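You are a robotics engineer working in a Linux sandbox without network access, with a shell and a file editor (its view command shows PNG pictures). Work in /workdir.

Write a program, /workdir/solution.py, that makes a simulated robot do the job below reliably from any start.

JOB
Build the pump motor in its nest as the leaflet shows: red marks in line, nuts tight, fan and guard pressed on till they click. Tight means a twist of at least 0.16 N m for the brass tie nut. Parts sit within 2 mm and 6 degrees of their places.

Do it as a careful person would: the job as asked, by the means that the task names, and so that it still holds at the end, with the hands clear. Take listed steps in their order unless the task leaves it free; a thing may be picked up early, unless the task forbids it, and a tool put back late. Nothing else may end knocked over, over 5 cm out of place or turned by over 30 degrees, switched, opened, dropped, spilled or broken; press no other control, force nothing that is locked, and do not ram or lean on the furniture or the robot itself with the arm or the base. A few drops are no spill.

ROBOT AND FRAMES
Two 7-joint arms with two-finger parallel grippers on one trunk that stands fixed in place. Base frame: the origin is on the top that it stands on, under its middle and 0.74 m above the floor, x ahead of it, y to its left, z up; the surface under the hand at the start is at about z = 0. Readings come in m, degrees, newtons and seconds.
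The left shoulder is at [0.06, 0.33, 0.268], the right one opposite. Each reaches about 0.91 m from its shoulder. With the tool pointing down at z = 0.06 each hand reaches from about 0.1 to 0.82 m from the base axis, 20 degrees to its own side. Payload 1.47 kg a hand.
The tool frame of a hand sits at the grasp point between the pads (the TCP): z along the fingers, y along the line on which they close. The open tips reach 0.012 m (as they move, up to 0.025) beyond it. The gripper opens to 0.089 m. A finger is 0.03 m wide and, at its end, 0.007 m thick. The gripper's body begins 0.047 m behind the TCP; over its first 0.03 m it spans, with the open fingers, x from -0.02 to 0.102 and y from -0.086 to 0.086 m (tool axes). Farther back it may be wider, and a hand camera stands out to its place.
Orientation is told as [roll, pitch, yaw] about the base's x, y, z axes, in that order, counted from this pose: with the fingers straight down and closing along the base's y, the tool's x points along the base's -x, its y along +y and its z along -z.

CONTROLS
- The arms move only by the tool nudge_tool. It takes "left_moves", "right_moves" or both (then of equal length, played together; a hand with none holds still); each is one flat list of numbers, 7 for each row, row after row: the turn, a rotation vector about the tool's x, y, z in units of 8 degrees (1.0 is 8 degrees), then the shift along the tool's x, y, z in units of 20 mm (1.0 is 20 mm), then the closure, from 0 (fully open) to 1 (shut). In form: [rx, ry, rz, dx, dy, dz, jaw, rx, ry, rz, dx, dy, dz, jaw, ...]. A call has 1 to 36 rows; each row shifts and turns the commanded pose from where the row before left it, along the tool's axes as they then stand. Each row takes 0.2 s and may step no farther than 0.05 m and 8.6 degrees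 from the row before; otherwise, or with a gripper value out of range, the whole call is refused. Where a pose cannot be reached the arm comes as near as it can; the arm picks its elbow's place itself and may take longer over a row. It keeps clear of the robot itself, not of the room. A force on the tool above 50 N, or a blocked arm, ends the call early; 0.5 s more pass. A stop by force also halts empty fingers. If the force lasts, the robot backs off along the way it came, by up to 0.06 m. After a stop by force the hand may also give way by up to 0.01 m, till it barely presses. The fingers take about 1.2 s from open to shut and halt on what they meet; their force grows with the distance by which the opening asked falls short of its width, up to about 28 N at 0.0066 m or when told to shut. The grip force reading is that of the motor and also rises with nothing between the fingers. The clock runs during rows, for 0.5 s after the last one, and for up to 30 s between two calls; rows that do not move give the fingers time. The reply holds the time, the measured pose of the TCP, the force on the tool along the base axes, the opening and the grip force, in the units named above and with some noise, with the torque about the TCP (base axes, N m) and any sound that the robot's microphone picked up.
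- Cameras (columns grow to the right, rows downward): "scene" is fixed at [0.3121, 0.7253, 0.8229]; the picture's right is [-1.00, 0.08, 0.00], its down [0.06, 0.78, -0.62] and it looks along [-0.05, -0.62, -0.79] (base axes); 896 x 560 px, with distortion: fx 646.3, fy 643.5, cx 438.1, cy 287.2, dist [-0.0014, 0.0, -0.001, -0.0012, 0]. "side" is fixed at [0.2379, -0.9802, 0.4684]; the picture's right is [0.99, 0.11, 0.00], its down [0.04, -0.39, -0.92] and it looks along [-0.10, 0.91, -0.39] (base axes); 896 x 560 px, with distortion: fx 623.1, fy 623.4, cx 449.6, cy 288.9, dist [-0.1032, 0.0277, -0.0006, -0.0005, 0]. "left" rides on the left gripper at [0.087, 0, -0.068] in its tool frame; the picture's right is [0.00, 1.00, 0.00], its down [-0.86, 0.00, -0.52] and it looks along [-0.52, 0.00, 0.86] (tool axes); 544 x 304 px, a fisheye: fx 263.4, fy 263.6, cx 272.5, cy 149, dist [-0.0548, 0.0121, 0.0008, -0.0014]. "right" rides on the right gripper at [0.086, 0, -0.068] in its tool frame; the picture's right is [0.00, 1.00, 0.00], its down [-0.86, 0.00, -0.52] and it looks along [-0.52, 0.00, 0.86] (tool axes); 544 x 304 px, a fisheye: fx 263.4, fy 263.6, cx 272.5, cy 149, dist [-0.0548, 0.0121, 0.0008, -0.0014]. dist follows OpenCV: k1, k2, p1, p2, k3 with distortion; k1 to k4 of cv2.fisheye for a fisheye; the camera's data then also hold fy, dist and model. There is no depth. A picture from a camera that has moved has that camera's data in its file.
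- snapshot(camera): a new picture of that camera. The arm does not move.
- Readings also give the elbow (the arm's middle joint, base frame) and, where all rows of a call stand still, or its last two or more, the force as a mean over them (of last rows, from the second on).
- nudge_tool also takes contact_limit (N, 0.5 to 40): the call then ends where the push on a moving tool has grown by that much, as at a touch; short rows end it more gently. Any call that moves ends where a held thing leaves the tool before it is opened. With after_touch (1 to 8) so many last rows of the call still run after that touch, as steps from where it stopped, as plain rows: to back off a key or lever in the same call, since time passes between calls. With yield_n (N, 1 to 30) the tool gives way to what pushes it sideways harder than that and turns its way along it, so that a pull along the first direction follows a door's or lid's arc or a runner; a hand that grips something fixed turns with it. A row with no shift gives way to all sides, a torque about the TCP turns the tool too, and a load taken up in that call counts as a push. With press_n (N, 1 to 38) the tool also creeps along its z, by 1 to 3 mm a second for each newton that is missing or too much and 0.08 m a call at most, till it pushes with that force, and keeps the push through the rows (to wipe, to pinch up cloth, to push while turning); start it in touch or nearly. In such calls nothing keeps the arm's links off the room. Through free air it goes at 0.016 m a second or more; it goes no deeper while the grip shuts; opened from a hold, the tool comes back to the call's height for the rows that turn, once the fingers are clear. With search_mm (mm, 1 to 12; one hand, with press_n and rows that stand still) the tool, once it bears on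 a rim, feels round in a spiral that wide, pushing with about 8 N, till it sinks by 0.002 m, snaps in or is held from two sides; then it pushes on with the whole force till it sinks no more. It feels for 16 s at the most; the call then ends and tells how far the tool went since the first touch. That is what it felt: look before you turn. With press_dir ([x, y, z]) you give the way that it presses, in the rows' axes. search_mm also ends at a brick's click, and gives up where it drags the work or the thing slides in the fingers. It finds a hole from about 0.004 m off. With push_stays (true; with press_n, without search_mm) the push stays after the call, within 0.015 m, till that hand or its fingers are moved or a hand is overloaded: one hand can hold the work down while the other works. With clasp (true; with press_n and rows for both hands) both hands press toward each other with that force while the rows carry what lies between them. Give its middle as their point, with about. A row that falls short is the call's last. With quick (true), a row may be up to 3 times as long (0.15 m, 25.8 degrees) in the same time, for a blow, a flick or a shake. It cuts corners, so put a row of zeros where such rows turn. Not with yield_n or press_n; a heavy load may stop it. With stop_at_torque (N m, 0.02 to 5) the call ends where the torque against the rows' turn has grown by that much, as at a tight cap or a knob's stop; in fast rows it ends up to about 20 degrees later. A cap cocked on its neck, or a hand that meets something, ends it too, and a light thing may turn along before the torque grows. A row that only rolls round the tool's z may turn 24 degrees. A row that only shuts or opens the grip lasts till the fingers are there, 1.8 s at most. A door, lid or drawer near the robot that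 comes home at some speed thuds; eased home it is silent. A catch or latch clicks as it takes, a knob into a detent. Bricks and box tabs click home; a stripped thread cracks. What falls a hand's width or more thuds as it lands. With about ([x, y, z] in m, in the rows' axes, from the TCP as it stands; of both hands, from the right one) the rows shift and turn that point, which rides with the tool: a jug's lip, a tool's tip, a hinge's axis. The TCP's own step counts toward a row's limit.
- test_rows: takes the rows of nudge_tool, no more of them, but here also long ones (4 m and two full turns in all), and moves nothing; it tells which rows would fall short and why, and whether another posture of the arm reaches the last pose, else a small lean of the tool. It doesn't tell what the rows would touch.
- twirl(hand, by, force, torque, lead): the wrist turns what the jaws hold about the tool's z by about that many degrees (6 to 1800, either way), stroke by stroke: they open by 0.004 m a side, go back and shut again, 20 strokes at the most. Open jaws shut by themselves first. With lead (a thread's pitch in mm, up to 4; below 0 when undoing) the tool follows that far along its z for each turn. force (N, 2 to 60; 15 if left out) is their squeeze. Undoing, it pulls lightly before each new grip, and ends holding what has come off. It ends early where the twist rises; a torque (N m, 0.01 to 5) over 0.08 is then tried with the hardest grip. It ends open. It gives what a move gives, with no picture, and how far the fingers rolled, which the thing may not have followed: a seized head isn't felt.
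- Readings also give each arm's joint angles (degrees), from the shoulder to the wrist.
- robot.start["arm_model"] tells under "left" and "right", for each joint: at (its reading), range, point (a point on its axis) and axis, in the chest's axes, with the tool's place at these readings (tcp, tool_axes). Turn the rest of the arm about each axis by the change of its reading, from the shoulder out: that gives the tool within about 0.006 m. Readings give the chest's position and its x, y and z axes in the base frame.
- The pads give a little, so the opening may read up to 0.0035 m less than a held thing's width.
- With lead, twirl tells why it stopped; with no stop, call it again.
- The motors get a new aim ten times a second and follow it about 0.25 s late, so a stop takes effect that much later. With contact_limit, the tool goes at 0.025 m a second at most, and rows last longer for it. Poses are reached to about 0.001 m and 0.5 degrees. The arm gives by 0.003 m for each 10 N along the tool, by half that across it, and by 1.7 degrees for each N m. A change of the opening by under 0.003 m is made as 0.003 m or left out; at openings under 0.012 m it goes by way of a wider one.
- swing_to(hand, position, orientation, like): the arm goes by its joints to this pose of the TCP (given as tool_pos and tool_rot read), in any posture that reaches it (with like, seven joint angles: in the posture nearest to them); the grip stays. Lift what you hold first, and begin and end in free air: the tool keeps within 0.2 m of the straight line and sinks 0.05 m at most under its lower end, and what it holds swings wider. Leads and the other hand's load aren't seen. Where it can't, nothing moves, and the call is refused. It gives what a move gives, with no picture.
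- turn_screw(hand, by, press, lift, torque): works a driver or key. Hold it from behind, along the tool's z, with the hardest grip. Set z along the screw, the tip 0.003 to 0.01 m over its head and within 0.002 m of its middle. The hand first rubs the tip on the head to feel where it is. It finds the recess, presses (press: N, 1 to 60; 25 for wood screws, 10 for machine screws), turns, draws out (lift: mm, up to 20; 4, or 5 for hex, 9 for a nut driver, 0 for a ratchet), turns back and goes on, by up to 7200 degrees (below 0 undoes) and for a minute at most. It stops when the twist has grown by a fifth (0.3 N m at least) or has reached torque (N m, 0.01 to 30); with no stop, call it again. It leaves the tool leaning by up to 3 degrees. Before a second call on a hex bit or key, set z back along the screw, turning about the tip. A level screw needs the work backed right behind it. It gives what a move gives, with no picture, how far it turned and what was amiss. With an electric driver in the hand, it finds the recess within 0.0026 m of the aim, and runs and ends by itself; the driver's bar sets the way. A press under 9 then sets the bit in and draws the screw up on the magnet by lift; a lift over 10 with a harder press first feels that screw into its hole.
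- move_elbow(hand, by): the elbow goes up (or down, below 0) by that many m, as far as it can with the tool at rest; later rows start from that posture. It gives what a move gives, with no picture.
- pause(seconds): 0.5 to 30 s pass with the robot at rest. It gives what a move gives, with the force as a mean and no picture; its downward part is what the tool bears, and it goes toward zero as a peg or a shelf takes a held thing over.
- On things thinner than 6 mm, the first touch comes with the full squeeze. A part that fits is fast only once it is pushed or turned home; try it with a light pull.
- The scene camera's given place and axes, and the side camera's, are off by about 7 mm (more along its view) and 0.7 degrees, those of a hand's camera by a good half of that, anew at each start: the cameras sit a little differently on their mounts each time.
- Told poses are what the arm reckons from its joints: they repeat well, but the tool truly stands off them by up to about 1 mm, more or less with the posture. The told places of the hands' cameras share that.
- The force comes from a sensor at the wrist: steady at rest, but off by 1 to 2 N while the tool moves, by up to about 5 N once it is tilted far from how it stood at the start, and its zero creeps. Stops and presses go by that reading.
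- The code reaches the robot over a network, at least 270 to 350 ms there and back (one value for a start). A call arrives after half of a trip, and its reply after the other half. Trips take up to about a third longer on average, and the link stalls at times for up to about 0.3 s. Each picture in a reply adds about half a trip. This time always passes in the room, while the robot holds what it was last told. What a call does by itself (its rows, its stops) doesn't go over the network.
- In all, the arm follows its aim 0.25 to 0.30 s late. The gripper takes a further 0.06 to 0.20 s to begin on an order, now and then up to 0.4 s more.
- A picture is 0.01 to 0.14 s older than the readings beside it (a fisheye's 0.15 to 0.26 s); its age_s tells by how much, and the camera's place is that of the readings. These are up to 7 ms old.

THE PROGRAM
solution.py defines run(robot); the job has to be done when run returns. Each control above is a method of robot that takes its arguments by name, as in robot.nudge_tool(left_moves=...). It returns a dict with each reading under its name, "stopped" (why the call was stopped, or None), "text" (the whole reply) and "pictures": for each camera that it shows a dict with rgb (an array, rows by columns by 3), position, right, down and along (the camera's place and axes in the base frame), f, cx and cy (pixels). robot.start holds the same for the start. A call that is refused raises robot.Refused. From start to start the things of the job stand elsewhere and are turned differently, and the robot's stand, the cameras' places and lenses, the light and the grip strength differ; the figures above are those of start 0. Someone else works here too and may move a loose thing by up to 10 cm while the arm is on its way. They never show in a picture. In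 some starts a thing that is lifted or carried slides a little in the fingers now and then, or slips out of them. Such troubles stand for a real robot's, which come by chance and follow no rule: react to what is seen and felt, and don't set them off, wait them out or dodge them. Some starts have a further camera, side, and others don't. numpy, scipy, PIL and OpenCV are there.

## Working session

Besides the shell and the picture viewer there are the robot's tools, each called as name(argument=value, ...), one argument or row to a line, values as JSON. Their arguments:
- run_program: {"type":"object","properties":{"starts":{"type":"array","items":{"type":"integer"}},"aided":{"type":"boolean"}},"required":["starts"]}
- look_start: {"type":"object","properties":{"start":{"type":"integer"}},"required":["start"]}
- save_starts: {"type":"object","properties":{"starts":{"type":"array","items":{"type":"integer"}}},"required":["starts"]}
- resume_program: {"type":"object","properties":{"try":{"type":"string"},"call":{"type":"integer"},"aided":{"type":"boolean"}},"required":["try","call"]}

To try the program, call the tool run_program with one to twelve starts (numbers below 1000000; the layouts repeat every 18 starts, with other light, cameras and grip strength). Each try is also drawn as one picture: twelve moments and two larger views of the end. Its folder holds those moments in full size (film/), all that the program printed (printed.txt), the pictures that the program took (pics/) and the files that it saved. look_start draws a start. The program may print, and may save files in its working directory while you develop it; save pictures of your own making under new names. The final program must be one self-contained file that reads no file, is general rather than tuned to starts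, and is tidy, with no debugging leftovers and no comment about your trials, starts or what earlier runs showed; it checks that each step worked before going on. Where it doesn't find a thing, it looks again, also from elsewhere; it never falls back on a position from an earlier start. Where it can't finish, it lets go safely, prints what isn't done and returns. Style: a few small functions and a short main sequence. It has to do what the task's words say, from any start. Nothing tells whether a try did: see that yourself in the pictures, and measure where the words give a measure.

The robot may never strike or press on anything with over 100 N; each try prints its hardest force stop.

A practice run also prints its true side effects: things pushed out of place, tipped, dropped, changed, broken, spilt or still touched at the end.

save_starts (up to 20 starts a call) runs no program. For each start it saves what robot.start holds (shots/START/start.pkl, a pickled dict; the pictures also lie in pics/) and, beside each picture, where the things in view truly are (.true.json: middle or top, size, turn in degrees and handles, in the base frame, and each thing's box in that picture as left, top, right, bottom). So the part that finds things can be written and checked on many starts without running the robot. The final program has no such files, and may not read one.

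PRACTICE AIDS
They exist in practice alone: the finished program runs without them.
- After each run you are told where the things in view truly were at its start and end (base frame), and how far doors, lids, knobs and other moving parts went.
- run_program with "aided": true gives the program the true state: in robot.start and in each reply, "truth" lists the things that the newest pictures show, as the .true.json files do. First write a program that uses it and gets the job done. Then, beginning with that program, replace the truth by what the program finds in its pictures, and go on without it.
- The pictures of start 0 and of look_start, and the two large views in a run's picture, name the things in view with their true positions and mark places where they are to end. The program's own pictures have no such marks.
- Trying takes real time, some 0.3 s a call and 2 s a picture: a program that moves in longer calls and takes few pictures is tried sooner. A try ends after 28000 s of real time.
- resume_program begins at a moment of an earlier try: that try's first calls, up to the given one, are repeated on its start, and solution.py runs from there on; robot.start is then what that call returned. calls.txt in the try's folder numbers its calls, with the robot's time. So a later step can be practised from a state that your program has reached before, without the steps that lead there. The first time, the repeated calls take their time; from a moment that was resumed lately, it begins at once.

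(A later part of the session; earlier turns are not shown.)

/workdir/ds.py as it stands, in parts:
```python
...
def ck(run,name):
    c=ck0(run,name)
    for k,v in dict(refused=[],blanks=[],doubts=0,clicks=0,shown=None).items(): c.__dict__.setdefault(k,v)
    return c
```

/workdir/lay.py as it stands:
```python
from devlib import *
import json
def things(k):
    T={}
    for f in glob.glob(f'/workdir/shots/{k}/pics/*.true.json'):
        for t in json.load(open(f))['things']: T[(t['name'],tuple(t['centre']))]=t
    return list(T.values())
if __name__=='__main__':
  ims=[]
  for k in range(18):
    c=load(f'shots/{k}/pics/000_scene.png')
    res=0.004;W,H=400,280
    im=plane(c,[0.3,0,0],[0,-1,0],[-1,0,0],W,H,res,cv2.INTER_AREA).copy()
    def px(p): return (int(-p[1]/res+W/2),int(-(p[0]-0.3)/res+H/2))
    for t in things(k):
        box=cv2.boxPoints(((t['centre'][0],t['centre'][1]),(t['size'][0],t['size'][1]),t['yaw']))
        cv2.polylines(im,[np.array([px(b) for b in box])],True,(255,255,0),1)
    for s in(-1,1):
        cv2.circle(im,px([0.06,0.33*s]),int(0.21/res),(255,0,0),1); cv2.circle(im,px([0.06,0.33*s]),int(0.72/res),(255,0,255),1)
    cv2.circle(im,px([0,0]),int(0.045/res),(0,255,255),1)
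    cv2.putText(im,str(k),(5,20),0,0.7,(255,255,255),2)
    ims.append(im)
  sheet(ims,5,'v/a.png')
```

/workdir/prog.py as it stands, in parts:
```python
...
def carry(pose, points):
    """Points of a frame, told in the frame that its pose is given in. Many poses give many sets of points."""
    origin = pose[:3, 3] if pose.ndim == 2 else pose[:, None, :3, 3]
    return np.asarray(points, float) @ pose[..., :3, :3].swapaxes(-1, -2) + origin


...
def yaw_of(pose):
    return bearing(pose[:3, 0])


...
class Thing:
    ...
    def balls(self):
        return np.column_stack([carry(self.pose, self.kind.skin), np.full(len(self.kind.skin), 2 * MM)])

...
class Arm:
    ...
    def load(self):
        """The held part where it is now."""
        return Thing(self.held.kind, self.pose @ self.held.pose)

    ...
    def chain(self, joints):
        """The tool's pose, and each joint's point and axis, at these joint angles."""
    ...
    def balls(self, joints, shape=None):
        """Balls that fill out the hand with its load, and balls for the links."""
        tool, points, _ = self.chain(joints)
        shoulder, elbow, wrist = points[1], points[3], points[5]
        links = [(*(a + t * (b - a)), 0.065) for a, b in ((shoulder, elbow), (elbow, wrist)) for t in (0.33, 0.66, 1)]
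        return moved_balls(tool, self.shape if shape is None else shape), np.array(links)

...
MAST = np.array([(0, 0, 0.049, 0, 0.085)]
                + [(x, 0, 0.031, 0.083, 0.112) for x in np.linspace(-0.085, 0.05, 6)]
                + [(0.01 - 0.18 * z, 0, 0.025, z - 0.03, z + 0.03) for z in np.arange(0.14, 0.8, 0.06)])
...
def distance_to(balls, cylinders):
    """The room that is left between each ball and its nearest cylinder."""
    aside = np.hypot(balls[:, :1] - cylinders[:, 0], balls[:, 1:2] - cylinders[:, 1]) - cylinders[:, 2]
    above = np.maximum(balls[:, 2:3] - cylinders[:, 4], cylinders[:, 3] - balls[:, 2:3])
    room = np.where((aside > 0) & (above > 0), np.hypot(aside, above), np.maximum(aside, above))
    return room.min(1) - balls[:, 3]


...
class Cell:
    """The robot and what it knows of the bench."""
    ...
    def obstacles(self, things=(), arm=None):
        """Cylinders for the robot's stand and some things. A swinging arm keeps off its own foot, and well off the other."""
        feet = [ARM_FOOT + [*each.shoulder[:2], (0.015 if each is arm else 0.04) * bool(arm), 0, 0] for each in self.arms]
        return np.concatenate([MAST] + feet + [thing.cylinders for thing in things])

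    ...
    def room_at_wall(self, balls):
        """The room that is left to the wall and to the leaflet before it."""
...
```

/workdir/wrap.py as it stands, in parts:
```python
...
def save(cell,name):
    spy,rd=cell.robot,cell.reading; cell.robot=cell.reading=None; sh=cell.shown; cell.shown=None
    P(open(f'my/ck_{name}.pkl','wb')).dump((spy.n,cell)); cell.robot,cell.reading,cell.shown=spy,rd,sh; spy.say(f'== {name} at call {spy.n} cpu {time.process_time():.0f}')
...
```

```bash
cd /workdir; cat src/p3_*; cat wrap.py; cat solution.py; cat ev.sh lg.sh
```

```text
# ---------------------------------------------------------------- the parts and their places

ANY_WAY = tuple(range(0, 360, 15))
ACROSS_STUDS = (90, 270)


def tube(colour, radii, heights, at=(0, 0)):
    return *at, *radii, *heights, colour


@dataclass(eq=False)
class Kind:
    """A kind of part, in mm, in a frame at its foot: x toward the red marks, y along the studs."""
    name: str
    tubes: list             # upright tubes that fill it out: x, y, inner and outer radius, bottom, top, colour
    outline: np.ndarray     # its sharp edges as seen from above
    width: float            # between the pads
    tips: float             # the height of the fingertips on it
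    band: tuple             # the heights between which the pads can hold it
    ledge: float = -99      # the top of a wider portion that the fingers have to stay above
    middle: float = 0       # x of the point between the pads
    headings: tuple = ANY_WAY
    period: int = 0         # the turn after which it looks the same; 0 if it is round
    reversible: bool = False
    hole: int = SHADOW      # the colour that shows through it
    rest: np.ndarray = field(default_factory=frame)     # how it lies on the bench
    underside: np.ndarray = None                        # its edges from below, if it looks much the same from there

    @property
    def height(self):
        return max(each[5] for each in self.tubes) * MM

    @property
    def radius(self):
        return max(np.hypot(x, y) + outer for x, y, _, outer, *_ in self.tubes) * MM

    def skin(self):
        """Points on the outside of its tubes, at most about 8 mm apart."""
        return MM * np.array([np.array([x, y, z]) + outer * direction(degrees)
                              for x, y, _, outer, bottom, top, _ in self.tubes
                              for z in np.linspace(bottom, top, 2 + int((top - bottom) / 12))
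                              for degrees in np.arange(0, 360, 90 if outer < 6 else 30 if outer < 18 else 15)])

    def tipped(self, tilt):
        """The ways in which it may lie on the bench with its axis at a tilt."""
        turns = [turn([0, 1, 0], tilt) @ turn(UP, spin) for spin in range(0, self.period if tilt < 180 else 0, 90) or [0]]
        return [frame(-np.min(self.skin @ axes[2]) * UP, axes) for axes in turns]

    @property
    def standing(self):
        """Its usual way of lying, and ways of leaning on something."""
        return [self.rest] + self.tipped(30)

    @property
    def any_way(self):
        return self.standing + self.tipped(90) + ([] if self.reversible else self.tipped(180))


def rims(z, *radii):
    return np.concatenate([rim(radius, z) for radius in radii])


def ring(name, radii, colours, height, tips, hole=SHADOW):
    tubes = [tube(colour, pair, (0, height)) for colour, pair in zip(colours, itertools.pairwise(radii))]
    return Kind(name, tubes, rims(height, *radii), 2 * radii[-1], tips, (0, height), reversible=True, hole=hole)


SHIELD = Kind(
    "end shield",
    [tube(METAL, (0, 31), (0, 22))] + [tube(METAL, (0, radius), (0, top), (0, side * y)) for side in (1, -1)
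                                       for radius, top, y in ((11, 10, 33), (11.5, 10, 42), (3, 77, 44))],
    np.concatenate([rims(22, 31, 28.8), rim(24.9, 18), rims(16, 16, 14), rim(6.8, 6),
                    mirrored(edge((11, 34), (11, 50), 10), edge((8, 53), (3, 53), 10), signs=ALL_ROUND)]),
    width=62, tips=11, band=(4, 22), headings=ACROSS_STUDS, period=180)
BEARING = ring("black-sealed bearing", (5, 7.6, 10.4, 12.7), (METAL, BLACK, METAL), 8, tips=2.8)
STATOR = Kind(
    "stator", [tube(BLACK, (17, 28), (8, 38.2)), tube(COPPER, (19.3, 24), (0, 46.5))],
    np.concatenate([rim(27.9, 38.2), rims(47, 19.3, 22.1)]), width=56, tips=20, band=(8, 38), reversible=True)
ROTOR = Kind(
    "rotor", [tube(METAL, (0, 15.2), (13, 39)), tube(METAL, (0, 5), (0, 105))], np.concatenate([rim(15.15, 39), rim(4.7, 105)]),
    width=10, tips=83, band=(45, 105), ledge=44)
SPACER = ring("brass spacer", (5.2, 7.85), (BRASS,), 15, tips=8)
CRANKCASE = Kind(
    "crankcase",
    [tube(METAL, (9, 31), (0, 28))] + [tube(METAL, radii, heights, (x, side * y)) for side in (1, -1) for radii, heights, x, y in (
        ((0, 10), (16, 28), 0, 32), ((3.1, 10.5), (16, 28), 0, 43.5), ((0, 2), (17, 25), -33, 17.3), ((0, 2), (17, 25), -40, 17.3),
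        ((0, 3), (17, 45), -46.4, 16.5), ((0, 3), (17, 45), -46.4, 11), ((0, 3), (17, 38), -46.4, 3.5))],
    np.concatenate([rims(28, 28.7, 16, 14), rim(9, 21), mirrored(
        rim(31.1, 28, span=(0, 65)), rim(31.1, 28, span=(112, 140)), rim(3.1, 28, middle=(0, 44)),
        edge((10, 33), (10, 50), 28), edge((7, 53), (-7, 53), 28), edge((-10, 50), (-10, 33), 28),
        edge((-30, 15.5), (-42, 15.5), 25), edge((-28, 19), (-42, 19), 25), edge((-48.8, 0), (-48.8, 7), 38),
        edge((-43.6, 0), (-43.6, 7), 38), edge((-49, 18), (-49, 9), 45), edge((-43.8, 9), (-43.8, 18), 45),
        edge((-44, 19.2), (-49, 19.2), 45))]),
    width=80, tips=17, band=(14, 28), middle=-9, headings=ACROSS_STUDS, period=360)
NUT = Kind(
    "brass tie nut", [tube(BRASS, (2.8, 10.3), (4, 14)), tube(BRASS, (3.6, 6.7), (0, 4))], rims(14, 10.3, 2.8),
    width=20.6, tips=4, band=(4, 14), underside=np.concatenate([rim(10.3, 4), rims(0, 6.7, 3.6)]))
ECCENTRIC = Kind(
    "eccentric",
    [tube(BLACK, (0, radius), (1, 8), (x, side * y)) for side in (1, -1)
     for radius, x, y in ((9, 9, 12), (9, 14, 5), (7, 1, 10))]
    + [tube(BLACK, (4.8, 13), (1, 8), (-1, 0)), tube(METAL, (6, 10), (8, 16), (-3, 0)), tube(METAL, (4.8, 7), (0, 16))]
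    + [tube(RED, (0, 2.3), (1, 8.5), (x, 0)) for x in (18.5, 22)],
    np.concatenate([rim(10, 16, middle=(-3, 0)), rim(4.8, 16), mirrored(
        rim(24, 8, span=(0, 62)), edge((8.8, 21.4), (-6, 13), 8), *(edge((x, 2), (x + 5, 2), 8.3) for x in (17, 17.8, 18.6)))]),
    width=20, tips=9.5, band=(9, 16), ledge=8, middle=-3, period=360)
RED_BEARING = ring("red-sealed bearing", (9.9, 12, 14, 15.75), (METAL, RED, METAL), 8, tips=2.5, hole=SHADE)
ROD = Kind(
    "piston rod",
    [tube(METAL, (16.7, 19.3), (0, 8))] + [tube(METAL, (0, 4.6), (1, 7), (x, 0)) for x in (-23, -30, -37, -44, -51)]
    + [tube(COPPER, (0, 2.7), (4 - half, 4 + half), (-57, y)) for y, half in ((-14, 9), (-7, 15), (0, 17), (7, 15), (14, 9))],
    np.concatenate([rim(19.2, 8, span=(-155, 155)), rim(16.7, 8), mirrored(
        edge((-22, 4.6), (-50, 4.6), 7), edge((-54.2, 0), (-54.2, 5), 20.7), edge((-59.6, 5), (-59.6, 0), 20.7))]),
    width=39, tips=2.2, band=(0, 8), headings=(0, 180), period=360, reversible=True, hole=SHADE,
    rest=frame(3.3 * MM * UP, turn([0, 1, 0], 9.6)))
COLLAR = ring("blue collar", (5, 10.9), (BLUE,), 10, tips=2.5)
FAN = Kind(
    "fan", [tube(METAL, (4.75, 24.4), (0, 14))],
    rims(14, 24.4, 22.4, 10, 4.75), width=48.8, tips=4, band=(0, 14), reversible=True)
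GUARD = Kind(
    "guard",
    [tube(BLACK, (25.2, 31.9), (51, 54.4)), tube(BLACK, (0, 11.9), (51, 66))]
    + [tube(BLACK, radii, (51, 52.8)) for radii in ((15.3, 17.3), (20.4, 22.3))]
    + [tube(BLACK, (0, 3), (0, 52), 30 * direction(degrees)[:2]) for degrees in range(45, 360, 90)],
    np.concatenate([rims(54.4, 31.9, 25.2), rim(11.9, 66),
                    mirrored(edge((10.5, 8.4), (18.5, 16.4), 53), edge((16.4, 18.5), (8.4, 10.5), 53), signs=ALL_ROUND)]),
    width=24, tips=56, band=(55, 66), ledge=54.4, period=90, hole=SHADE)


@dataclass(eq=False, frozen=True)
class Thing:
    """A part and where it is."""
    kind: Kind
    pose: np.ndarray

    @property
    def position(self):
        return self.pose[:3, 3]

    @property
    def centre(self):
        return carry(self.pose, self.kind.height / 2 * UP)

    @property
    def flipped(self):
        return Thing(self.kind, self.pose @ frame((self.kind.skin[:, 2].min() + self.kind.height) * UP, turn([1, 0, 0], 180)))

    @property
    def outline(self):
        """Its edges as seen from above, or None if it lies on its side."""
        return self.kind.outline if self.aslant < 60 else self.kind.underside if self.aslant > 150 else None

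    @property
    def levelled(self):
        return Thing(self.kind, upright(self.position * [1, 1, 0], yaw_of(self.pose)) @ self.kind.rest)

    @property
    def aslant(self):
        """By how many degrees it is off its usual way of lying."""
        return float(np.degrees(np.arccos(np.clip(self.pose[2, :3] @ self.kind.rest[2, :3], -1, 1))))

    @property
    def plain(self):
        """Whether it lies on the bare bench in its usual way."""
        return self.aslant < 3.5 and self.position[2] - self.kind.rest[2, 3] < 2 * MM

    @property
    def possible(self):
        """Whether it stays above the bench."""
        return bool(self.balls[:, 2].min() > -5 * MM)

    def balls(self):
        return np.column_stack([carry(self.pose, self.kind.skin), np.full(len(self.kind.skin), 2 * MM)])

    def cylinders(self):
        """Upright cylinders round it: x, y, radius, bottom, top."""
        tilt, rows = np.radians(tilt_of(self.pose)), []
        for x, y, _, outer, bottom, top, _ in self.kind.tubes:
            count = 1 + int((top - bottom) * np.sin(tilt) / 8)
            length = (top - bottom) / count
            half = length / 2 * abs(np.cos(tilt)) + outer * np.sin(tilt)
            for z in bottom + length * (np.arange(count) + 0.5):
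                at = carry(self.pose, np.array([x, y, z]) * MM) / MM
                rows.append((*at[:2], np.hypot(outer, length / 2 * np.sin(tilt)), at[2] - half, at[2] + half))
        return np.array(rows) * MM


@dataclass(eq=False)
class Step:
    """A step of the leaflet. Places are in mm, in the frame of the motor on the bench."""
    kind: Kind
    place: tuple            # of the part's foot when it is home
    entry: float            # the height of its foot where it first meets the motor
    drop: float = 0         # how far short of home the fingers let it go
    headings: tuple = ANY_WAY

    @property
    def seat(self):
        return upright(np.array(self.place) * MM)


NUT_STEPS = [Step(NUT, (0, y, 78), 87, drop=4.6) for y in (44, -44)]
ECCENTRIC_STEP = Step(ECCENTRIC, (0, 0, 80), 122)
STEPS = [
    Step(SHIELD, (0, 0, 10), 18, headings=ACROSS_STUDS),
    Step(BEARING, (0, 0, 21), 26, drop=2.3, headings=ACROSS_STUDS),
    Step(STATOR, (0, 0, 18), 32, headings=ACROSS_STUDS),
    Step(ROTOR, (0, 0, 17), 54),
    Step(SPACER, (0, 0, 56), 122, drop=2),
    Step(CRANKCASE, (0, 0, 51), 72),
    *NUT_STEPS,
    Step(BEARING, (0, 0, 72), 122, drop=4.3),
    ECCENTRIC_STEP,
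    Step(RED_BEARING, (-3, 0, 88), 96),
    Step(ROD, (-3, 0, 88), 97),
    Step(COLLAR, (0, 0, 96), 122),
    Step(FAN, (0, 0, 106), 122),
    Step(GUARD, (0, 0, 74), 82),
]
"""development wrapper: logs what prog.py does, with the truth beside it when aided"""
import os,sys,time,json,pickle,traceback,numpy as np
import prog
from prog import *
from dev import Spy,number
from ds import NAMES,true_pose
KINDS={k.name:k for k in NAMES.values()}
VERIFY=()
class P(pickle.Pickler):
    def persistent_id(s,o): return o.name if isinstance(o,Kind) else None
class U(pickle.Unpickler):
    def persistent_load(s,i): return KINDS[i]
def short(k): return k.name.replace('-sealed bearing','').split()[-1][:5]
def save(cell,name):
    spy,rd=cell.robot,cell.reading; cell.robot=cell.reading=None; sh=cell.shown; cell.shown=None
    P(open(f'my/ck_{name}.pkl','wb')).dump((spy.n,cell)); cell.robot,cell.reading,cell.shown=spy,rd,sh; spy.say(f'== {name} at call {spy.n} cpu {time.process_time():.0f}')
def patch(spy,cell,soft=()):
    say=spy.say; known={}
    def err(t):
        if t is None: return ''
        s=f'{short(t.kind)} [{t.position[0]*1e3:.1f} {t.position[1]*1e3:.1f} {t.position[2]*1e3:.1f}] y{yaw_of(t.pose):.0f} t{tilt_of(t.pose):.0f}'
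        T=[x for x in spy.seen if NAMES.get(x['name']) is t.kind]
        if not T: return s
        x=min(T,key=lambda x:apart(x['centre'],t.centre)); Q=true_pose(x); d=(t.position-Q[:3,3])*1e3
        return s+f" ERR {d[0]:.1f},{d[1]:.1f},{d[2]:.1f}"+(f" y{wrap(yaw_of(t.pose)-yaw_of(Q),t.kind.period):.1f}" if t.kind.period else '')+(f" truetilt {x['tilt']} c{x['centre']}" if x['tilt']>2 and not(t.kind is ROD and x['tilt']<12) else '')
    def hook(name,before=None,after=None):
        f=getattr(prog,name)
        def g(*a,**k):
            if before: before(*a,**k)
            r=f(*a,**k)
            if after:
                o=after(r,*a,**k)
                if o is not None: return o
            return r
        setattr(prog,name,g)
    def tag(s): spy.tag=s.replace(' ','')
    hook('calibrate_cameras',lambda c:(say('nest',c.nest[:2,3].round(3),round(yaw_of(c.nest)),'leaflet',c.leaflet[:2,3].round(3),round(yaw_of(c.leaflet))),tag('cal')))
    hook('calibrate',after=lambda r,V,N:say('CAL',len(V),r[1][:2,3].round(4),round(yaw_of(r[1]),1),round(r[2],2)))
    hook('take_stock',lambda c,v:(save(c,'stock'),tag('survey')))
    hook('inspect',lambda c,k,s,w:tag('insp'+short(k)),lambda r,c,k,s,w:say('INSPECT',short(k),s[:2].round(3),f'{r[0]:.2f}',err(r[1])))
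    hook('locate',after=lambda r,*a:say('LOCATED',err(r)))
    hook('confirm',lambda c,t,f:say('CONFIRM',f'{f[0]:.2f}',err(f[1])))
    hook('take',lambda c,t:tag('take'+short(t.kind)),lambda r,c,t:say('TAKEN',r.way.arm.name,err(r.way.arm.load)))
    hook('reach_over',after=lambda r,c,w:over(r[1],c,r[0]))
    over=(lambda r,c,t:say('OVER',short(t.kind),r.way.arm.name,'rank',r.rank,'lean',round(lean_of(r.way.goal[2,:3])),'heading',round(yaw_of(r.way.goal)),'crowd',round(c.crowding(moved_balls(r.way.goal,hand_shape(approach_gap(t.kind)))),2)))
    hook('set_aside',lambda c,a:tag('aside'+short(a.held.kind)))
    hook('line_up',lambda c,w:tag('line'+short(STEPS[min(len(c.built),14)].kind)))
    hook('mark_angle',after=lambda r,c,v:say('MARK',round(r,1),'true',[round(wrap(t['yaw']-yaw_of(c.nest)+90),1) for n in ('weighted eccentric','flanged crankcase') for t in spy.seen if t['name']==n]))
    def after_tight(r,c,s):
        say('TIGHT',r)
        if number() in VERIFY:
            arm=prog.reach_in(c,s,[grasp_of(NUT,tool_pose([0,0,0],0)[:3,:3],[])],approach_gap(NUT))
            say('VERIFY',c.call('twirl',hand=arm.name,by=90,force=15,torque=0.17,lead=1.0)['text'][-300:]); arm.open_to(arm.gap); arm.withdraw()
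    hook('tighten',after=after_tight)
    hook('step_back',lambda c,a:tag('seat'+short(STEPS[min(len(c.built),14)].kind)))
    hook('sight_motor',after=lambda r,c,v,h=None:say('MOTOR',f'{r[0]:.2f}',((r[1]-c.motor)[:2,3]*1e3).round(1),round(yaw_of(r[1])-yaw_of(c.motor),1)))
    hook('insert',lambda a,s,h:say('HOME',(h[:3,3]*1e3).round(1)))
    def after_seated(r,c,v,s):
        out=[]
        for t in spy.seen:
            if t['name'] in NAMES and apart(t['centre'],c.motor[:3,3])<0.06:
                q=carry(inv(c.motor),true_pose(t)[:3,3] if t['name']!='piston rod' else t['centre'])*1e3
                out.append(f"{short(NAMES[t['name']])} {q[0]:.1f},{q[1]:.1f} z{t['foot_top_z'][0]*1e3:.0f} y{wrap(t['yaw']-yaw_of(c.motor)):.0f} t{t['tilt']}")
        say('SEATED',short(s.kind),r,'TRUE','; '.join(out))
        if 'seated' in soft: return True
    hook('seated',after=after_seated)
    hook('persist',lambda c,a,s:save(c,f's{STEPS.index(s)}') if a is prog.fit else None)
    hook('clear_hands',lambda c:save(c,'end'))
    def pr(*a): say('PRINT',*a); print(*a)
    prog.print=pr
def main(robot,soft=(),steps=None):
    name='new'
    if robot.start['clock']>0:
        name=json.load(open('/workdir/resume.json'))[str(number())]
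        n,cell=U(open(name,'rb')).load(); spy=cell.robot=Spy(robot,n); cell.reading=robot.start; cell.__dict__.setdefault('blanks',[])
    else:
        spy=Spy(robot); cell=Cell(spy)
    patch(spy,cell,soft)
    try:
        if name=='new': prog.find_nest(cell); prog.take_stock(cell,prog.calibrate_cameras(cell))
        for step in STEPS[len(cell.built):steps]: prog.assemble(cell,step)
        prog.print('built')
    except (Trouble,Mishap,robot.Refused) as t: prog.print('STOPPED',t,len(cell.built))
    except Exception: spy.say(traceback.format_exc()); raise
    prog.clear_hands(cell)
import sys; sys.path.insert(0,'/workdir')
import wrap
def run(robot): wrap.main(robot,soft=('seated',))
# usage: ev.sh run [from [to]]   events only
if [ -n "$2" ]; then sed -n "/^== $2 at/,/^== ${3:-zzz} at/p" runs/$1/log.txt; else cat runs/$1/log.txt; fi | grep -v '^[0-9]' | cut -c1-${W:-200}
# usage: lg.sh run from to   compact log
sed -n "/^== $2 at/,/^== ${3:-zzz} at/p" runs/$1/log.txt | sed 's/stopped in row/STOP/; s/(\(left\|right\) hand): the force on the tool changed.*//; s/it found no way there; nothing moved//; s/every row is in reach/ok/; s/  *$//' | cut -c1-${W:-170}
```

```bash
cd /workdir; grep -n -E '^(72[4-9]|73[0-3]) ' runs/027_start157/log.txt | cut -c1-330; grep -A3 -B3 -E '^728 ' runs/027_start157/log.txt | cut -c1-200; sed -n '727,732p' runs/027_start157/calls.txt | cut -c1-300; cat dev.py | head -60
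```

```text
913:724 1594.5 swing r  p[63.4 -185.5 455.0] r[0.3 0.1 62.3] F[-1.4 0.1 0.2] g47.7 q[89 -54 0 118 0 116 -153] 
914:725 1596.3 swing r  p[103.7 33.7 349.2] r[-0.2 0.4 42.2] F[-1.2 0.0 0.1] g47.7 q[82 -21 1 118 0 84 -139] 
915:726 1598.3 swing r  p[115.7 -91.8 112.9] r[0.1 20.0 0.0] F[-1.5 0.3 0.1] g47.7 q[63 -28 0 164 21 56 -131] 
916:727 1599.5 nudge r  p[115.6 -91.4 113.2] r[0.1 19.9 0.1] F[-1.4 0.23 0.07] g47.7  
917:728 snap right inspred
918:729 1604.4 swing r  p[57.3 -117.8 151.0] r[-0.4 -6.1 0.3] F[-1.6 -0.3 0.4] g47.7 q[96 -52 1 170 -6 63 -81] the right forearm leant on something, up to 98 N | hardest press of base, trunk or arm so far: 98 N | stops so far: 1 | stopped (right hand): the arm was blocked (forearm on something outside); the commanded pose is now
919:730 1607.0 swing r  p[144.9 -155.1 121.4] r[-0.1 12.3 30.1] F[-1.5 -0.1 0.0] g47.7 q[59 -41 -1 168 6 64 -155] the right forearm leant on something, up to 16 N | hardest press of base, trunk or arm so far: 98 N | stops so far: 1
920:731 1608.2 nudge r  p[144.3 -155.0 122.1] r[-0.1 12.2 30.1] F[-1.43 -0.06 0.15] g47.7  hardest press of base, trunk or arm so far: 98 N | stops so far: 1
921:732 snap right inspred
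922:733 1613.0 swing r  p[83.5 -92.2 149.7] r[0.0 -6.8 -90.1] F[-1.4 -0.2 0.1] g47.7 q[83 -37 2 161 1 62 -6] hardest press of base, trunk or arm so far: 98 N | stops so far: 1
725 1596.3 swing r  p[103.7 33.7 349.2] r[-0.2 0.4 42.2] F[-1.2 0.0 0.1] g47.7 q[82 -21 1 118 0 84 -139] 
726 1598.3 swing r  p[115.7 -91.8 112.9] r[0.1 20.0 0.0] F[-1.5 0.3 0.1] g47.7 q[63 -28 0 164 21 56 -131] 
727 1599.5 nudge r  p[115.6 -91.4 113.2] r[0.1 19.9 0.1] F[-1.4 0.23 0.07] g47.7  
728 snap right inspred
729 1604.4 swing r  p[57.3 -117.8 151.0] r[-0.4 -6.1 0.3] F[-1.6 -0.3 0.4] g47.7 q[96 -52 1 170 -6 63 -81] the right forearm leant on something, up to 98 N | hardest press of base, trunk or arm so far
730 1607.0 swing r  p[144.9 -155.1 121.4] r[-0.1 12.3 30.1] F[-1.5 -0.1 0.0] g47.7 q[59 -41 -1 168 6 64 -155] the right forearm leant on something, up to 16 N | hardest press of base, trunk or arm so 
731 1608.2 nudge r  p[144.3 -155.0 122.1] r[-0.1 12.2 30.1] F[-1.43 -0.06 0.15] g47.7  hardest press of base, trunk or arm so far: 98 N | stops so far: 1
727 1599.5 s nudge_tool
728 1600.0 s snapshot
729 1604.4 s swing_to
730 1607.0 s swing_to
731 1608.2 s nudge_tool
732 1608.6 s snapshot
import os, json, time, pickle, numpy as np
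from PIL import Image
np.set_printoptions(precision=4,suppress=True,linewidth=200)
CAP=2900
def number(): return int(os.getcwd().split('start')[-1].split('_')[0])
class Spy:
    """logs calls and saves each snapshot with camera data, readings and truth"""
    def __init__(s,robot,n=0):
        s.robot=robot; s.start=robot.start; s.Refused=robot.Refused; s.last=robot.start; s.n=n; s.tag=''
        s.note(robot.start); os.makedirs('my',exist_ok=True); s.log=open('log.txt','w')
        pickle.dump(robot.start,open('my/start.pkl','wb'))
    def note(s,r):
        s.seen=r.get('truth') or s.__dict__.get('seen',[])
    def say(s,*a,**k): print(*a,file=s.log,flush=True)
    def __getattr__(s,name):
        if name.startswith('__'): raise AttributeError(name)
        def call(**kw):
            try: r=getattr(s.robot,name)(**kw)
            except s.Refused as e:
                s.say(f'- {name} REFUSED',str(e)[:200],{k:np.round(v,3).tolist() for k,v in kw.items() if k in('position','like')}); raise
            s.n+=1; s.note(r)
            if r.get('clock',0)>CAP: s.say('CAPPED'); raise SystemExit
            if name=='snapshot':
                pic=r['pictures'][kw['camera']]
                d=dict(picture=pic,camera=kw['camera'],read={k:v for k,v in s.last.items() if k not in('pictures','text','arm_model','truth')},truth=r.get('truth'),tag=s.tag)
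                pickle.dump(d,open(f'my/{s.n:04d}_{s.tag}.pkl','wb')); s.say(f'{s.n} snap {kw["camera"]} {s.tag}')
            elif name=='test_rows': s.say(f'{s.n} test',r['text'][:330])
            else:
                s.last=r; h=kw.get('hand') or ('left' if 'left_moves' in kw else 'right')
                opt=' '.join(f'{k[:7]}={np.round(v,4).tolist() if not isinstance(v,(str,bool)) else v}' for k,v in kw.items() if k not in('hand','left_moves','right_moves','position','orientation','like'))
                known=('clock','left_','right_','chest','left joints','right joints','truth')
                extra=[l for l in r['text'].split('\n') if not l.startswith(known)]
                f=lambda v:' '.join(map(str,v))
                s.say(f"{s.n} {r['clock']} {name[:5]} {h[0]} {opt} p[{f(np.round(np.array(r[h+'_tool_pos'])*1000,1))}] r[{f(r[h+'_tool_rot'])}] F[{f(r.get(h+'_mean force',r[h+'_wrist_force']))}] g{r[h+'_finger_gap']*1000:.1f}",
                      'q[%s]'%f(np.round(r[h+'_joint angles']).astype(int)) if name=='swing_to' or abs(r[h+'_joint angles'][2])>12 else '',' | '.join(extra)[:420])
            return r
        return call
def save(cell,name):
    spy=cell.robot; cell.robot=None; rd=cell.reading; cell.reading=None
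    pickle.dump((spy.n,cell),open(f'my/ck_{name}.pkl','wb')); cell.robot=spy; cell.reading=rd; spy.say(f'== {name} at call {spy.n}')
def resume(robot):
    """resume.json: {start number: checkpoint file}"""
    if robot.start['clock']==0: return None
    n,cell=pickle.load(open(json.load(open('/workdir/resume.json'))[str(number())],'rb'))
    cell.robot=Spy(robot,n); cell.reading=robot.start
    return cell
```

```bash
cd /workdir; grep -E '^729 ' runs/027_start157/log.txt | cut -c1-700; grep -l 'leant' runs/*/log.txt | head -20; grep -h 'leant' runs/*/log.txt | cut -c1-200 | head -20; cat > t9.py <<'E'
import sys,pickle,numpy as np
from ds import *
import prog
from prog import *
np.set_printoptions(precision=3,suppress=True,linewidth=200)
st=pickle.load(open('runs/027_start157/my/start.pkl','rb'))
class R: start=st
c=Cell(R)
a=c.arms[1]
print(a.shoulder,a.limits)
for q in ([63,-28,0,164,21,56,-131],[96,-52,1,170,-6,63,-81],[59,-41,-1,168,6,64,-155],[83,-37,2,161,1,62,-6]):
    t,p,ax=a.chain(np.array(q,float)); print(q,t[:3,3]); print(p[[1,3,4,5,6]])
    h,l=a.balls(np.array(q,float)); print('links to mast',[round(distance_to(b[None],MAST).min(),3) for b in l],'feet',[round(distance_to(b[None],c.obstacles((),a)[len(MAST):]).min(),3) for b in l])
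E
python t9.py
```

```text
729 1604.4 swing r  p[57.3 -117.8 151.0] r[-0.4 -6.1 0.3] F[-1.6 -0.3 0.4] g47.7 q[96 -52 1 170 -6 63 -81] the right forearm leant on something, up to 98 N | hardest press of base, trunk or arm so far: 98 N | stops so far: 1 | stopped (right hand): the arm was blocked (forearm on something outside); the commanded pose is now the measured one
runs/010_start31/log.txt
runs/019_start88/log.txt
runs/027_start157/log.txt
50 103.6 swing r  p[8.6, -120.1, 361.2] r[0.8, -0.3, 64.4] F[0.5, 0.3, 0.7] gap88.8 q[103, -51, 0, 135, 1, 96, -141] the right forearm leant on something, up to 142 N | hardest press of base, trunk or
51 107.2 swing r  p[84.3, 1.8, 389.6] r[-0.3, -0.1, -80.1] F[0.2, 0.1, 0.5] gap88.8 q[83, -26, 2, 116, 1, 91, -15] the right forearm leant on something, up to 20 N | hardest press of base, trunk or ar
296 555.7 nudge l contact=5 p[137.3 186.2 109.1] r[0.1 -8.3 120.1] F[-1.0 0.1 0.1] g71.5  the left forearm leant on something, up to 406 N | hardest press of base, trunk or arm so far: 405 N | stops s
298 557.8 nudge l  p[129.3 192.6 99.9] r[-0.1 -8.5 119.7] F[-0.4 0.4 -0.1] g71.5  the left forearm leant on something, up to 44 N | hardest press of base, trunk or arm so far: 405 N | stops so far: 1
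299 559.1 nudge l  p[131.6 193.5 111.9] r[-0.8 -8.6 120.0] F[0.7 -1.9 1.0] g71.5  the left forearm leant on something, up to 147 N | hardest press of base, trunk or arm so far: 405 N | stops so far: 2
300 561.6 nudge l  p[131.6 196.4 121.0] r[-1.6 -9.3 119.9] F[-0.5 0.2 -0.6] g71.5  the left forearm leant on something, up to 104 N | hardest press of base, trunk or arm so far: 405 N | stops so far: 
729 1604.4 swing r  p[57.3 -117.8 151.0] r[-0.4 -6.1 0.3] F[-1.6 -0.3 0.4] g47.7 q[96 -52 1 170 -6 63 -81] the right forearm leant on something, up to 98 N | hardest press of base, trunk or arm so far
730 1607.0 swing r  p[144.9 -155.1 121.4] r[-0.1 12.3 30.1] F[-1.5 -0.1 0.0] g47.7 q[59 -41 -1 168 6 64 -155] the right forearm leant on something, up to 16 N | hardest press of base, trunk or arm so 
920 2025.7 swing r  p[23.7 -133.8 167.5] r[-3.2 4.9 45.6] F[-1.6 -0.1 -0.2] g47.7 q[98 -52 1 166 2 71 -129] the right forearm leant on something, up to 42 N | hardest press of base, trunk or arm so fa
921 2027.8 swing r  p[25.6 -132.3 168.8] r[-2.7 5.5 43.5] F[-1.8 -0.1 -0.4] g47.7 q[92 -52 5 166 7 71 -132] the right forearm leant on something, up to 36 N | hardest press of base, trunk or arm so fa
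941 2073.7 swing r  p[62.3 -120.0 151.0] r[-0.7 -5.7 0.4] F[-1.7 -0.1 -0.3] g47.7 q[90 -53 5 170 -2 64 -86] the right forearm leant on something, up to 127 N | hardest press of base, trunk or arm so f
942 2077.4 swing r  p[39.7 -136.8 379.2] r[1.1 -0.6 -14.7] F[-1.7 -0.1 -0.3] g47.7 q[89 -54 4 133 2 100 -74] the right forearm leant on something, up to 124 N | hardest press of base, trunk or arm so 
958 2111.7 swing r  p[26.9 -170.4 452.2] r[0.1 -0.1 65.4] F[-1.6 0.1 -0.2] g47.7 q[94 -52 3 118 2 113 -149] the right forearm leant on something, up to 41 N | hardest press of base, trunk or arm so fa
1095 2397.6 swing r  p[57.8 -115.7 151.6] r[0.1 -6.4 -0.3] F[-1.6 0.3 -0.4] g47.7 q[91 -52 6 170 -2 63 -84] the right forearm leant on something, up to 106 N | hardest press of base, trunk or arm so f
1252 2745.7 swing r  p[26.5 -149.9 420.9] r[0.4 0.3 12.1] F[-1.8 0.6 -0.2] g47.7 q[95 -52 2 124 2 107 -95] the right forearm leant on something, up to 146 N | hardest press of base, trunk or arm so fa
[ 0.06  -0.33   0.268] [[-175.  175.]
 [-116.  118.]
 [-175.  175.]
 [  -3.  181.]
 [-175.  175.]
 [ -95.  178.]
 [-175.  175.]]
[63, -28, 0, 164, 21, 56, -131] [ 0.114 -0.096  0.109]
[[ 0.06  -0.33   0.268]
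 [ 0.019 -0.411  0.551]
 [ 0.152 -0.149  0.359]
 [ 0.152 -0.149  0.359]
 [ 0.165 -0.093  0.25 ]]
links to mast [np.float64(0.279), np.float64(0.307), np.float64(0.333), np.float64(0.261), np.float64(0.2), np.float64(0.159)] feet [np.float64(-0.033), np.float64(0.06), np.float64(0.157), np.float64(0.093), np.float64(0.031), np.float64(0.056)]
[96, -52, 1, 170, -6, 63, -81] [ 0.056 -0.117  0.151]
[[ 0.06  -0.33   0.268]
 [ 0.08  -0.527  0.49 ]
 [ 0.042 -0.191  0.398]
 [ 0.042 -0.191  0.398]
 [ 0.04  -0.116  0.3  ]]
links to mast [np.float64(0.321), np.float64(0.389), np.float64(0.458), np.float64(0.348), np.float64(0.236), np.float64(0.126)] feet [np.float64(-0.054), np.float64(0.031), np.float64(0.131), np.float64(0.064), np.float64(0.034), np.float64(0.022)]
[59, -41, -1, 168, 6, 64, -155] [ 0.145 -0.152  0.124]
[[ 0.06  -0.33   0.268]
 [-0.018 -0.461  0.524]
 [ 0.149 -0.188  0.379]
 [ 0.149 -0.188  0.379]
 [ 0.173 -0.137  0.27 ]]
links to mast [np.float64(0.292), np.float64(0.333), np.float64(0.375), np.float64(0.296), np.float64(0.229), np.float64(0.184)] feet [np.float64(-0.043), np.float64(0.043), np.float64(0.14), np.float64(0.081), np.float64(0.034), np.float64(0.031)]
[83, -37, 2, 161, 1, 62, -6] [ 0.082 -0.088  0.153]
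[[ 0.06  -0.33   0.268]
 [ 0.042 -0.463  0.534]
 [ 0.075 -0.137  0.406]
 [ 0.075 -0.137  0.406]
 [ 0.083 -0.073  0.302]]
links to mast [np.float64(0.297), np.float64(0.342), np.float64(0.389), np.float64(0.287), np.float64(0.19), np.float64(0.102)] feet [np.float64(-0.039), np.float64(0.048), np.float64(0.145), np.float64(0.097), np.float64(0.055), np.float64(0.067)]
```

```bash
cd /workdir; head -3 runs/027_start157/log.txt | cut -c1-200; grep -h '^nest' runs/027_start157/log.txt runs/010_start31/log.txt runs/019_start88/log.txt; cat > t9.py <<'E'
import sys,pickle,numpy as np,re
from ds import *
import prog
from prog import *
np.set_printoptions(precision=3,suppress=True,linewidth=200)
c=ck('027_start157','s6')
c=c[1] if isinstance(c,tuple) else c
a=c.arms[1]
print(c.nest[:3,3],yaw_of(c.nest),c.leaflet[:3,3],yaw_of(c.leaflet))
for l in open('runs/027_start157/log.txt'):
    m=re.search(r'^(\d+) \S+ swing r .* q\[([^\]]*)\]',l)
    if not m: continue
    q=np.array(m[2].split(),float)
    t,p,ax=a.chain(q); h,links=a.balls(q)
    r=c.room_at_wall(links)
    if r<0.035 or 'leant' in l: print(m[1],q,p[3],'wall',round(r,3),'x',round(carry(inv(c.nest),p[3])[0],3), re.findall(r'leant on something, up to (\d+)',l))
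E
python t9.py | head -60; ls runs/027_start157 runs/027_start157/film | head -40
```

```text
nest [0.285 0.205] -52 leaflet [ 0.487 -0.051] -40
1 5.2 swing r  p[381.6 -60.3 380.0] r[-0.1 0.1 -140.1] F[0.0 0.2 0.1] g89.0 q[40 -11 0 103 0 87 0] 
2 12.8 swing l  p[332.9 239.1 152.3] r[0.0 19.9 36.2] F[-0.1 0.0 0.0] g89.0 q[9 -19 -1 148 15 66 -143] 
nest [0.285 0.205] -52 leaflet [ 0.487 -0.051] -40
nest [0.29  0.195 0.   ] -44.0
nest [ 0.305 -0.2  ] 46 leaflet [ 0.513 -0.007] 48
[0.2792 0.2017 0.    ] -44.07755280126689 [ 0.4868 -0.0506  0.    ] -39.6889911748597
729 [ 96. -52.   1. 170.  -6.  63. -81.] [ 0.0797 -0.5274  0.4899] wall 0.031 x 0.364 ['98']
730 [  59.  -41.   -1.  168.    6.   64. -155.] [-0.0179 -0.4611  0.5237] wall 0.147 x 0.248 ['16']
802 [ 120.  -43.    0.  163.   14.   85. -154.] [ 0.1406 -0.4697  0.5182] wall 0.028 x 0.367 []
920 [  98.  -52.    1.  166.    2.   71. -129.] [ 0.0866 -0.5266  0.4899] wall 0.027 x 0.368 ['42']
921 [  92.  -52.    5.  166.    7.   71. -132.] [ 0.0622 -0.5286  0.4897] wall 0.043 x 0.352 ['36']
930 [109. -47.  28. 168.  16.  68. 149.] [ 0.096  -0.5106  0.5018] wall 0.031 x 0.364 []
933 [ 94. -58.  27. 147.  14.  97. 137.] [ 0.0517 -0.5547  0.4631] wall 0.032 x 0.363 []
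941 [ 90. -53.   5. 170.  -2.  64. -86.] [ 0.0553 -0.5324  0.4862] wall 0.045 x 0.35 ['127']
942 [ 89. -54.   4. 133.   2. 100. -74.] [ 0.0526 -0.536   0.4827] wall 0.045 x 0.35 ['124']
958 [  94.  -52.    3.  118.    2.  113. -149.] [ 0.071  -0.5282  0.4898] wall 0.037 x 0.358 ['41']
976 [ 120.  -43.    0.  162.   14.   85. -154.] [ 0.1406 -0.4697  0.5182] wall 0.028 x 0.367 []
1001 [117. -46.   1. 108.   1. 118. -56.] [ 0.1382 -0.4856  0.5094] wall 0.018 x 0.377 []
1019 [129. -42.   3. 106.   2. 115. 121.] [ 0.1566 -0.4537  0.521 ] wall 0.027 x 0.368 []
1095 [ 91. -52.   6. 170.  -2.  63. -84.] [ 0.0578 -0.5287  0.4897] wall 0.046 x 0.349 ['106']
1157 [ 121.  -43.    0.  162.   14.   85. -154.] [ 0.143  -0.4682  0.5182] wall 0.027 x 0.368 []
1186 [130. -41.   3. 106.   2. 115. 121.] [ 0.1559 -0.4486  0.5237] wall 0.031 x 0.364 []
1252 [ 95. -52.   2. 124.   2. 107. -95.] [ 0.0754 -0.5279  0.4899] wall 0.034 x 0.361 ['146']
runs/027_start157:
calls.txt
film
film.png
log.txt
my
pics
printed.txt
solution.py

runs/027_start157/film:
00_0s.png
01_50s.png
02_130s.png
03_220s.png
04_431s.png
05_660s.png
06_945s.png
07_1174s.png
08_1600s.png
09_1972s.png
10_2560s.png
11_2749s.png
```

```bash
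cd /workdir; cat ds.py | head -50
```

```text
from prog import *
import pickle,glob
from types import SimpleNamespace
from devlib import sheet
from lay import things
np.set_printoptions(precision=4,suppress=True,linewidth=200)
def lv(f,fix=None):
    d=pickle.load(open(f,'rb')); h=d['camera']; r=d['read']
    if h in('left','right'):
        tool=frame(r[h+'_tool_pos'],Rotation.from_euler('xyz',r[h+'_tool_rot'],degrees=True).as_matrix()@TOLD_ZERO)
        v=View(d['picture'],SimpleNamespace(mount=fix[h+'_mount'] if fix and h+'_mount' in fix else inv(tool)@told_place(d['picture'])@(np.eye(4) if fix is None else fix[h]),pose=tool,gap=r[h+'_finger_gap'],name=h))
    else: v=View(d['picture'])
    v.hand=h; v.tag=d['tag']; v.truth=d['truth']; v.file=f
    return v
def views(run,pat,fix=None): return [lv(f,fix) for f in sorted(glob.glob(f'/workdir/runs/{run}/my/*_{pat}.pkl'))]
def gam(im,g=0.7): return (255*(np.clip(im,0,255)/255)**g).astype(np.uint8)
def patch(v,P,half,n=240):
    a=np.array(P)-v.eye; a/=np.linalg.norm(a); r=v.pose[:3,0]-a*(a@v.pose[:3,0]); r/=np.linalg.norm(r); d=np.cross(a,r)
    s=np.linspace(-half,half,n); pts=np.array(P)+s[None,:,None]*r+s[:,None,None]*d
    return gam(sample(v.rgb,v.pixels(pts),cv2.INTER_CUBIC))
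NAMES={'end shield':SHIELD,'black-sealed bearing':BEARING,'small stator':STATOR,'small rotor':ROTOR,'brass spacer':SPACER,'flanged crankcase':CRANKCASE,'weighted eccentric':ECCENTRIC,'red-sealed bearing':RED_BEARING,'piston rod':ROD,'blue collar':COLLAR,'brass tie nut':NUT,'white fan':FAN,'four-legged guard':GUARD}
def true_pose(t):
    k=NAMES[t['name']]; P=upright([*t['centre'][:2],t['foot_top_z'][0]],t['yaw'])
    if k is ROD: return upright([*t['centre'][:2],0],t['yaw'])@frame([0.0195,0,0.0033],turn([0,1,0],9.6))
    P=P@upright([{CRANKCASE:.009,ECCENTRIC:-.004}.get(k,0),0,0])
    return P if k.period else upright(P[:3,3])
RUNS=['010_start%d'%k for k in (18,20,22,25,29,31,32,33,34)]
def cal(run): return pickle.load(open(f'/workdir/runs/{run}/cal.pkl','rb'))
def parts(k,N): return [t for t in things(k%18) if t['name'] in NAMES and apart(t['centre'],N[:3,3])<0.75]

def ck0(run,name):
    import wrap
    return wrap.U(open(f'/workdir/runs/{run}/my/ck_{name}.pkl','rb')).load()[1]
def mounts(run):
    c=ck(run,'stock'); return {a.name+'_mount':a.mount for a in c.arms}
def draw(v,things,S=3,half=0.06,n=360,centre=None):
    """a patch round the first thing with the things' outlines"""
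    c=v.pixels(things[0].centre if centre is None else centre); r=half*v.picture['f']/norm(v.eye-things[0].centre); k=n/(2*r)
    M=np.array([[k,0,n/2-k*c[0]],[0,k,n/2-k*c[1]]]); im=gam(cv2.warpAffine(v.rgb,M,(n,n),flags=cv2.INTER_CUBIC))
    for t,col in zip(things,[(255,255,0),(255,0,255),(0,255,255)]):
        for p in v.pixels(carry(t.pose,t.kind.outline[:,:3])): cv2.circle(im,np.round(M@[*p,1]).astype(int),1,col,-1)
    return im
def ck(run,name):
    c=ck0(run,name)
    for k,v in dict(refused=[],blanks=[],doubts=0,clicks=0,shown=None).items(): c.__dict__.setdefault(k,v)
    return c
```

```bash
cd /workdir; python - <<'E'
from PIL import Image
a=Image.open('runs/027_start157/film/08_1600s.png'); b=Image.open('runs/027_start157/film/00_0s.png'); print(a.size,b.size)
c=Image.open('start0/pics/000_side.png'); d=Image.open('start0/pics/000_scene.png')
W=Image.new('RGB',(1400,880))
for im,p in ((a,(0,0)),(b,(700,0)),(c,(0,440)),(d,(700,440))): W.paste(im.convert('RGB').resize((700,440)),p)
W.save('v/a.png')
E
```

```text
(640, 400) (640, 400)
```

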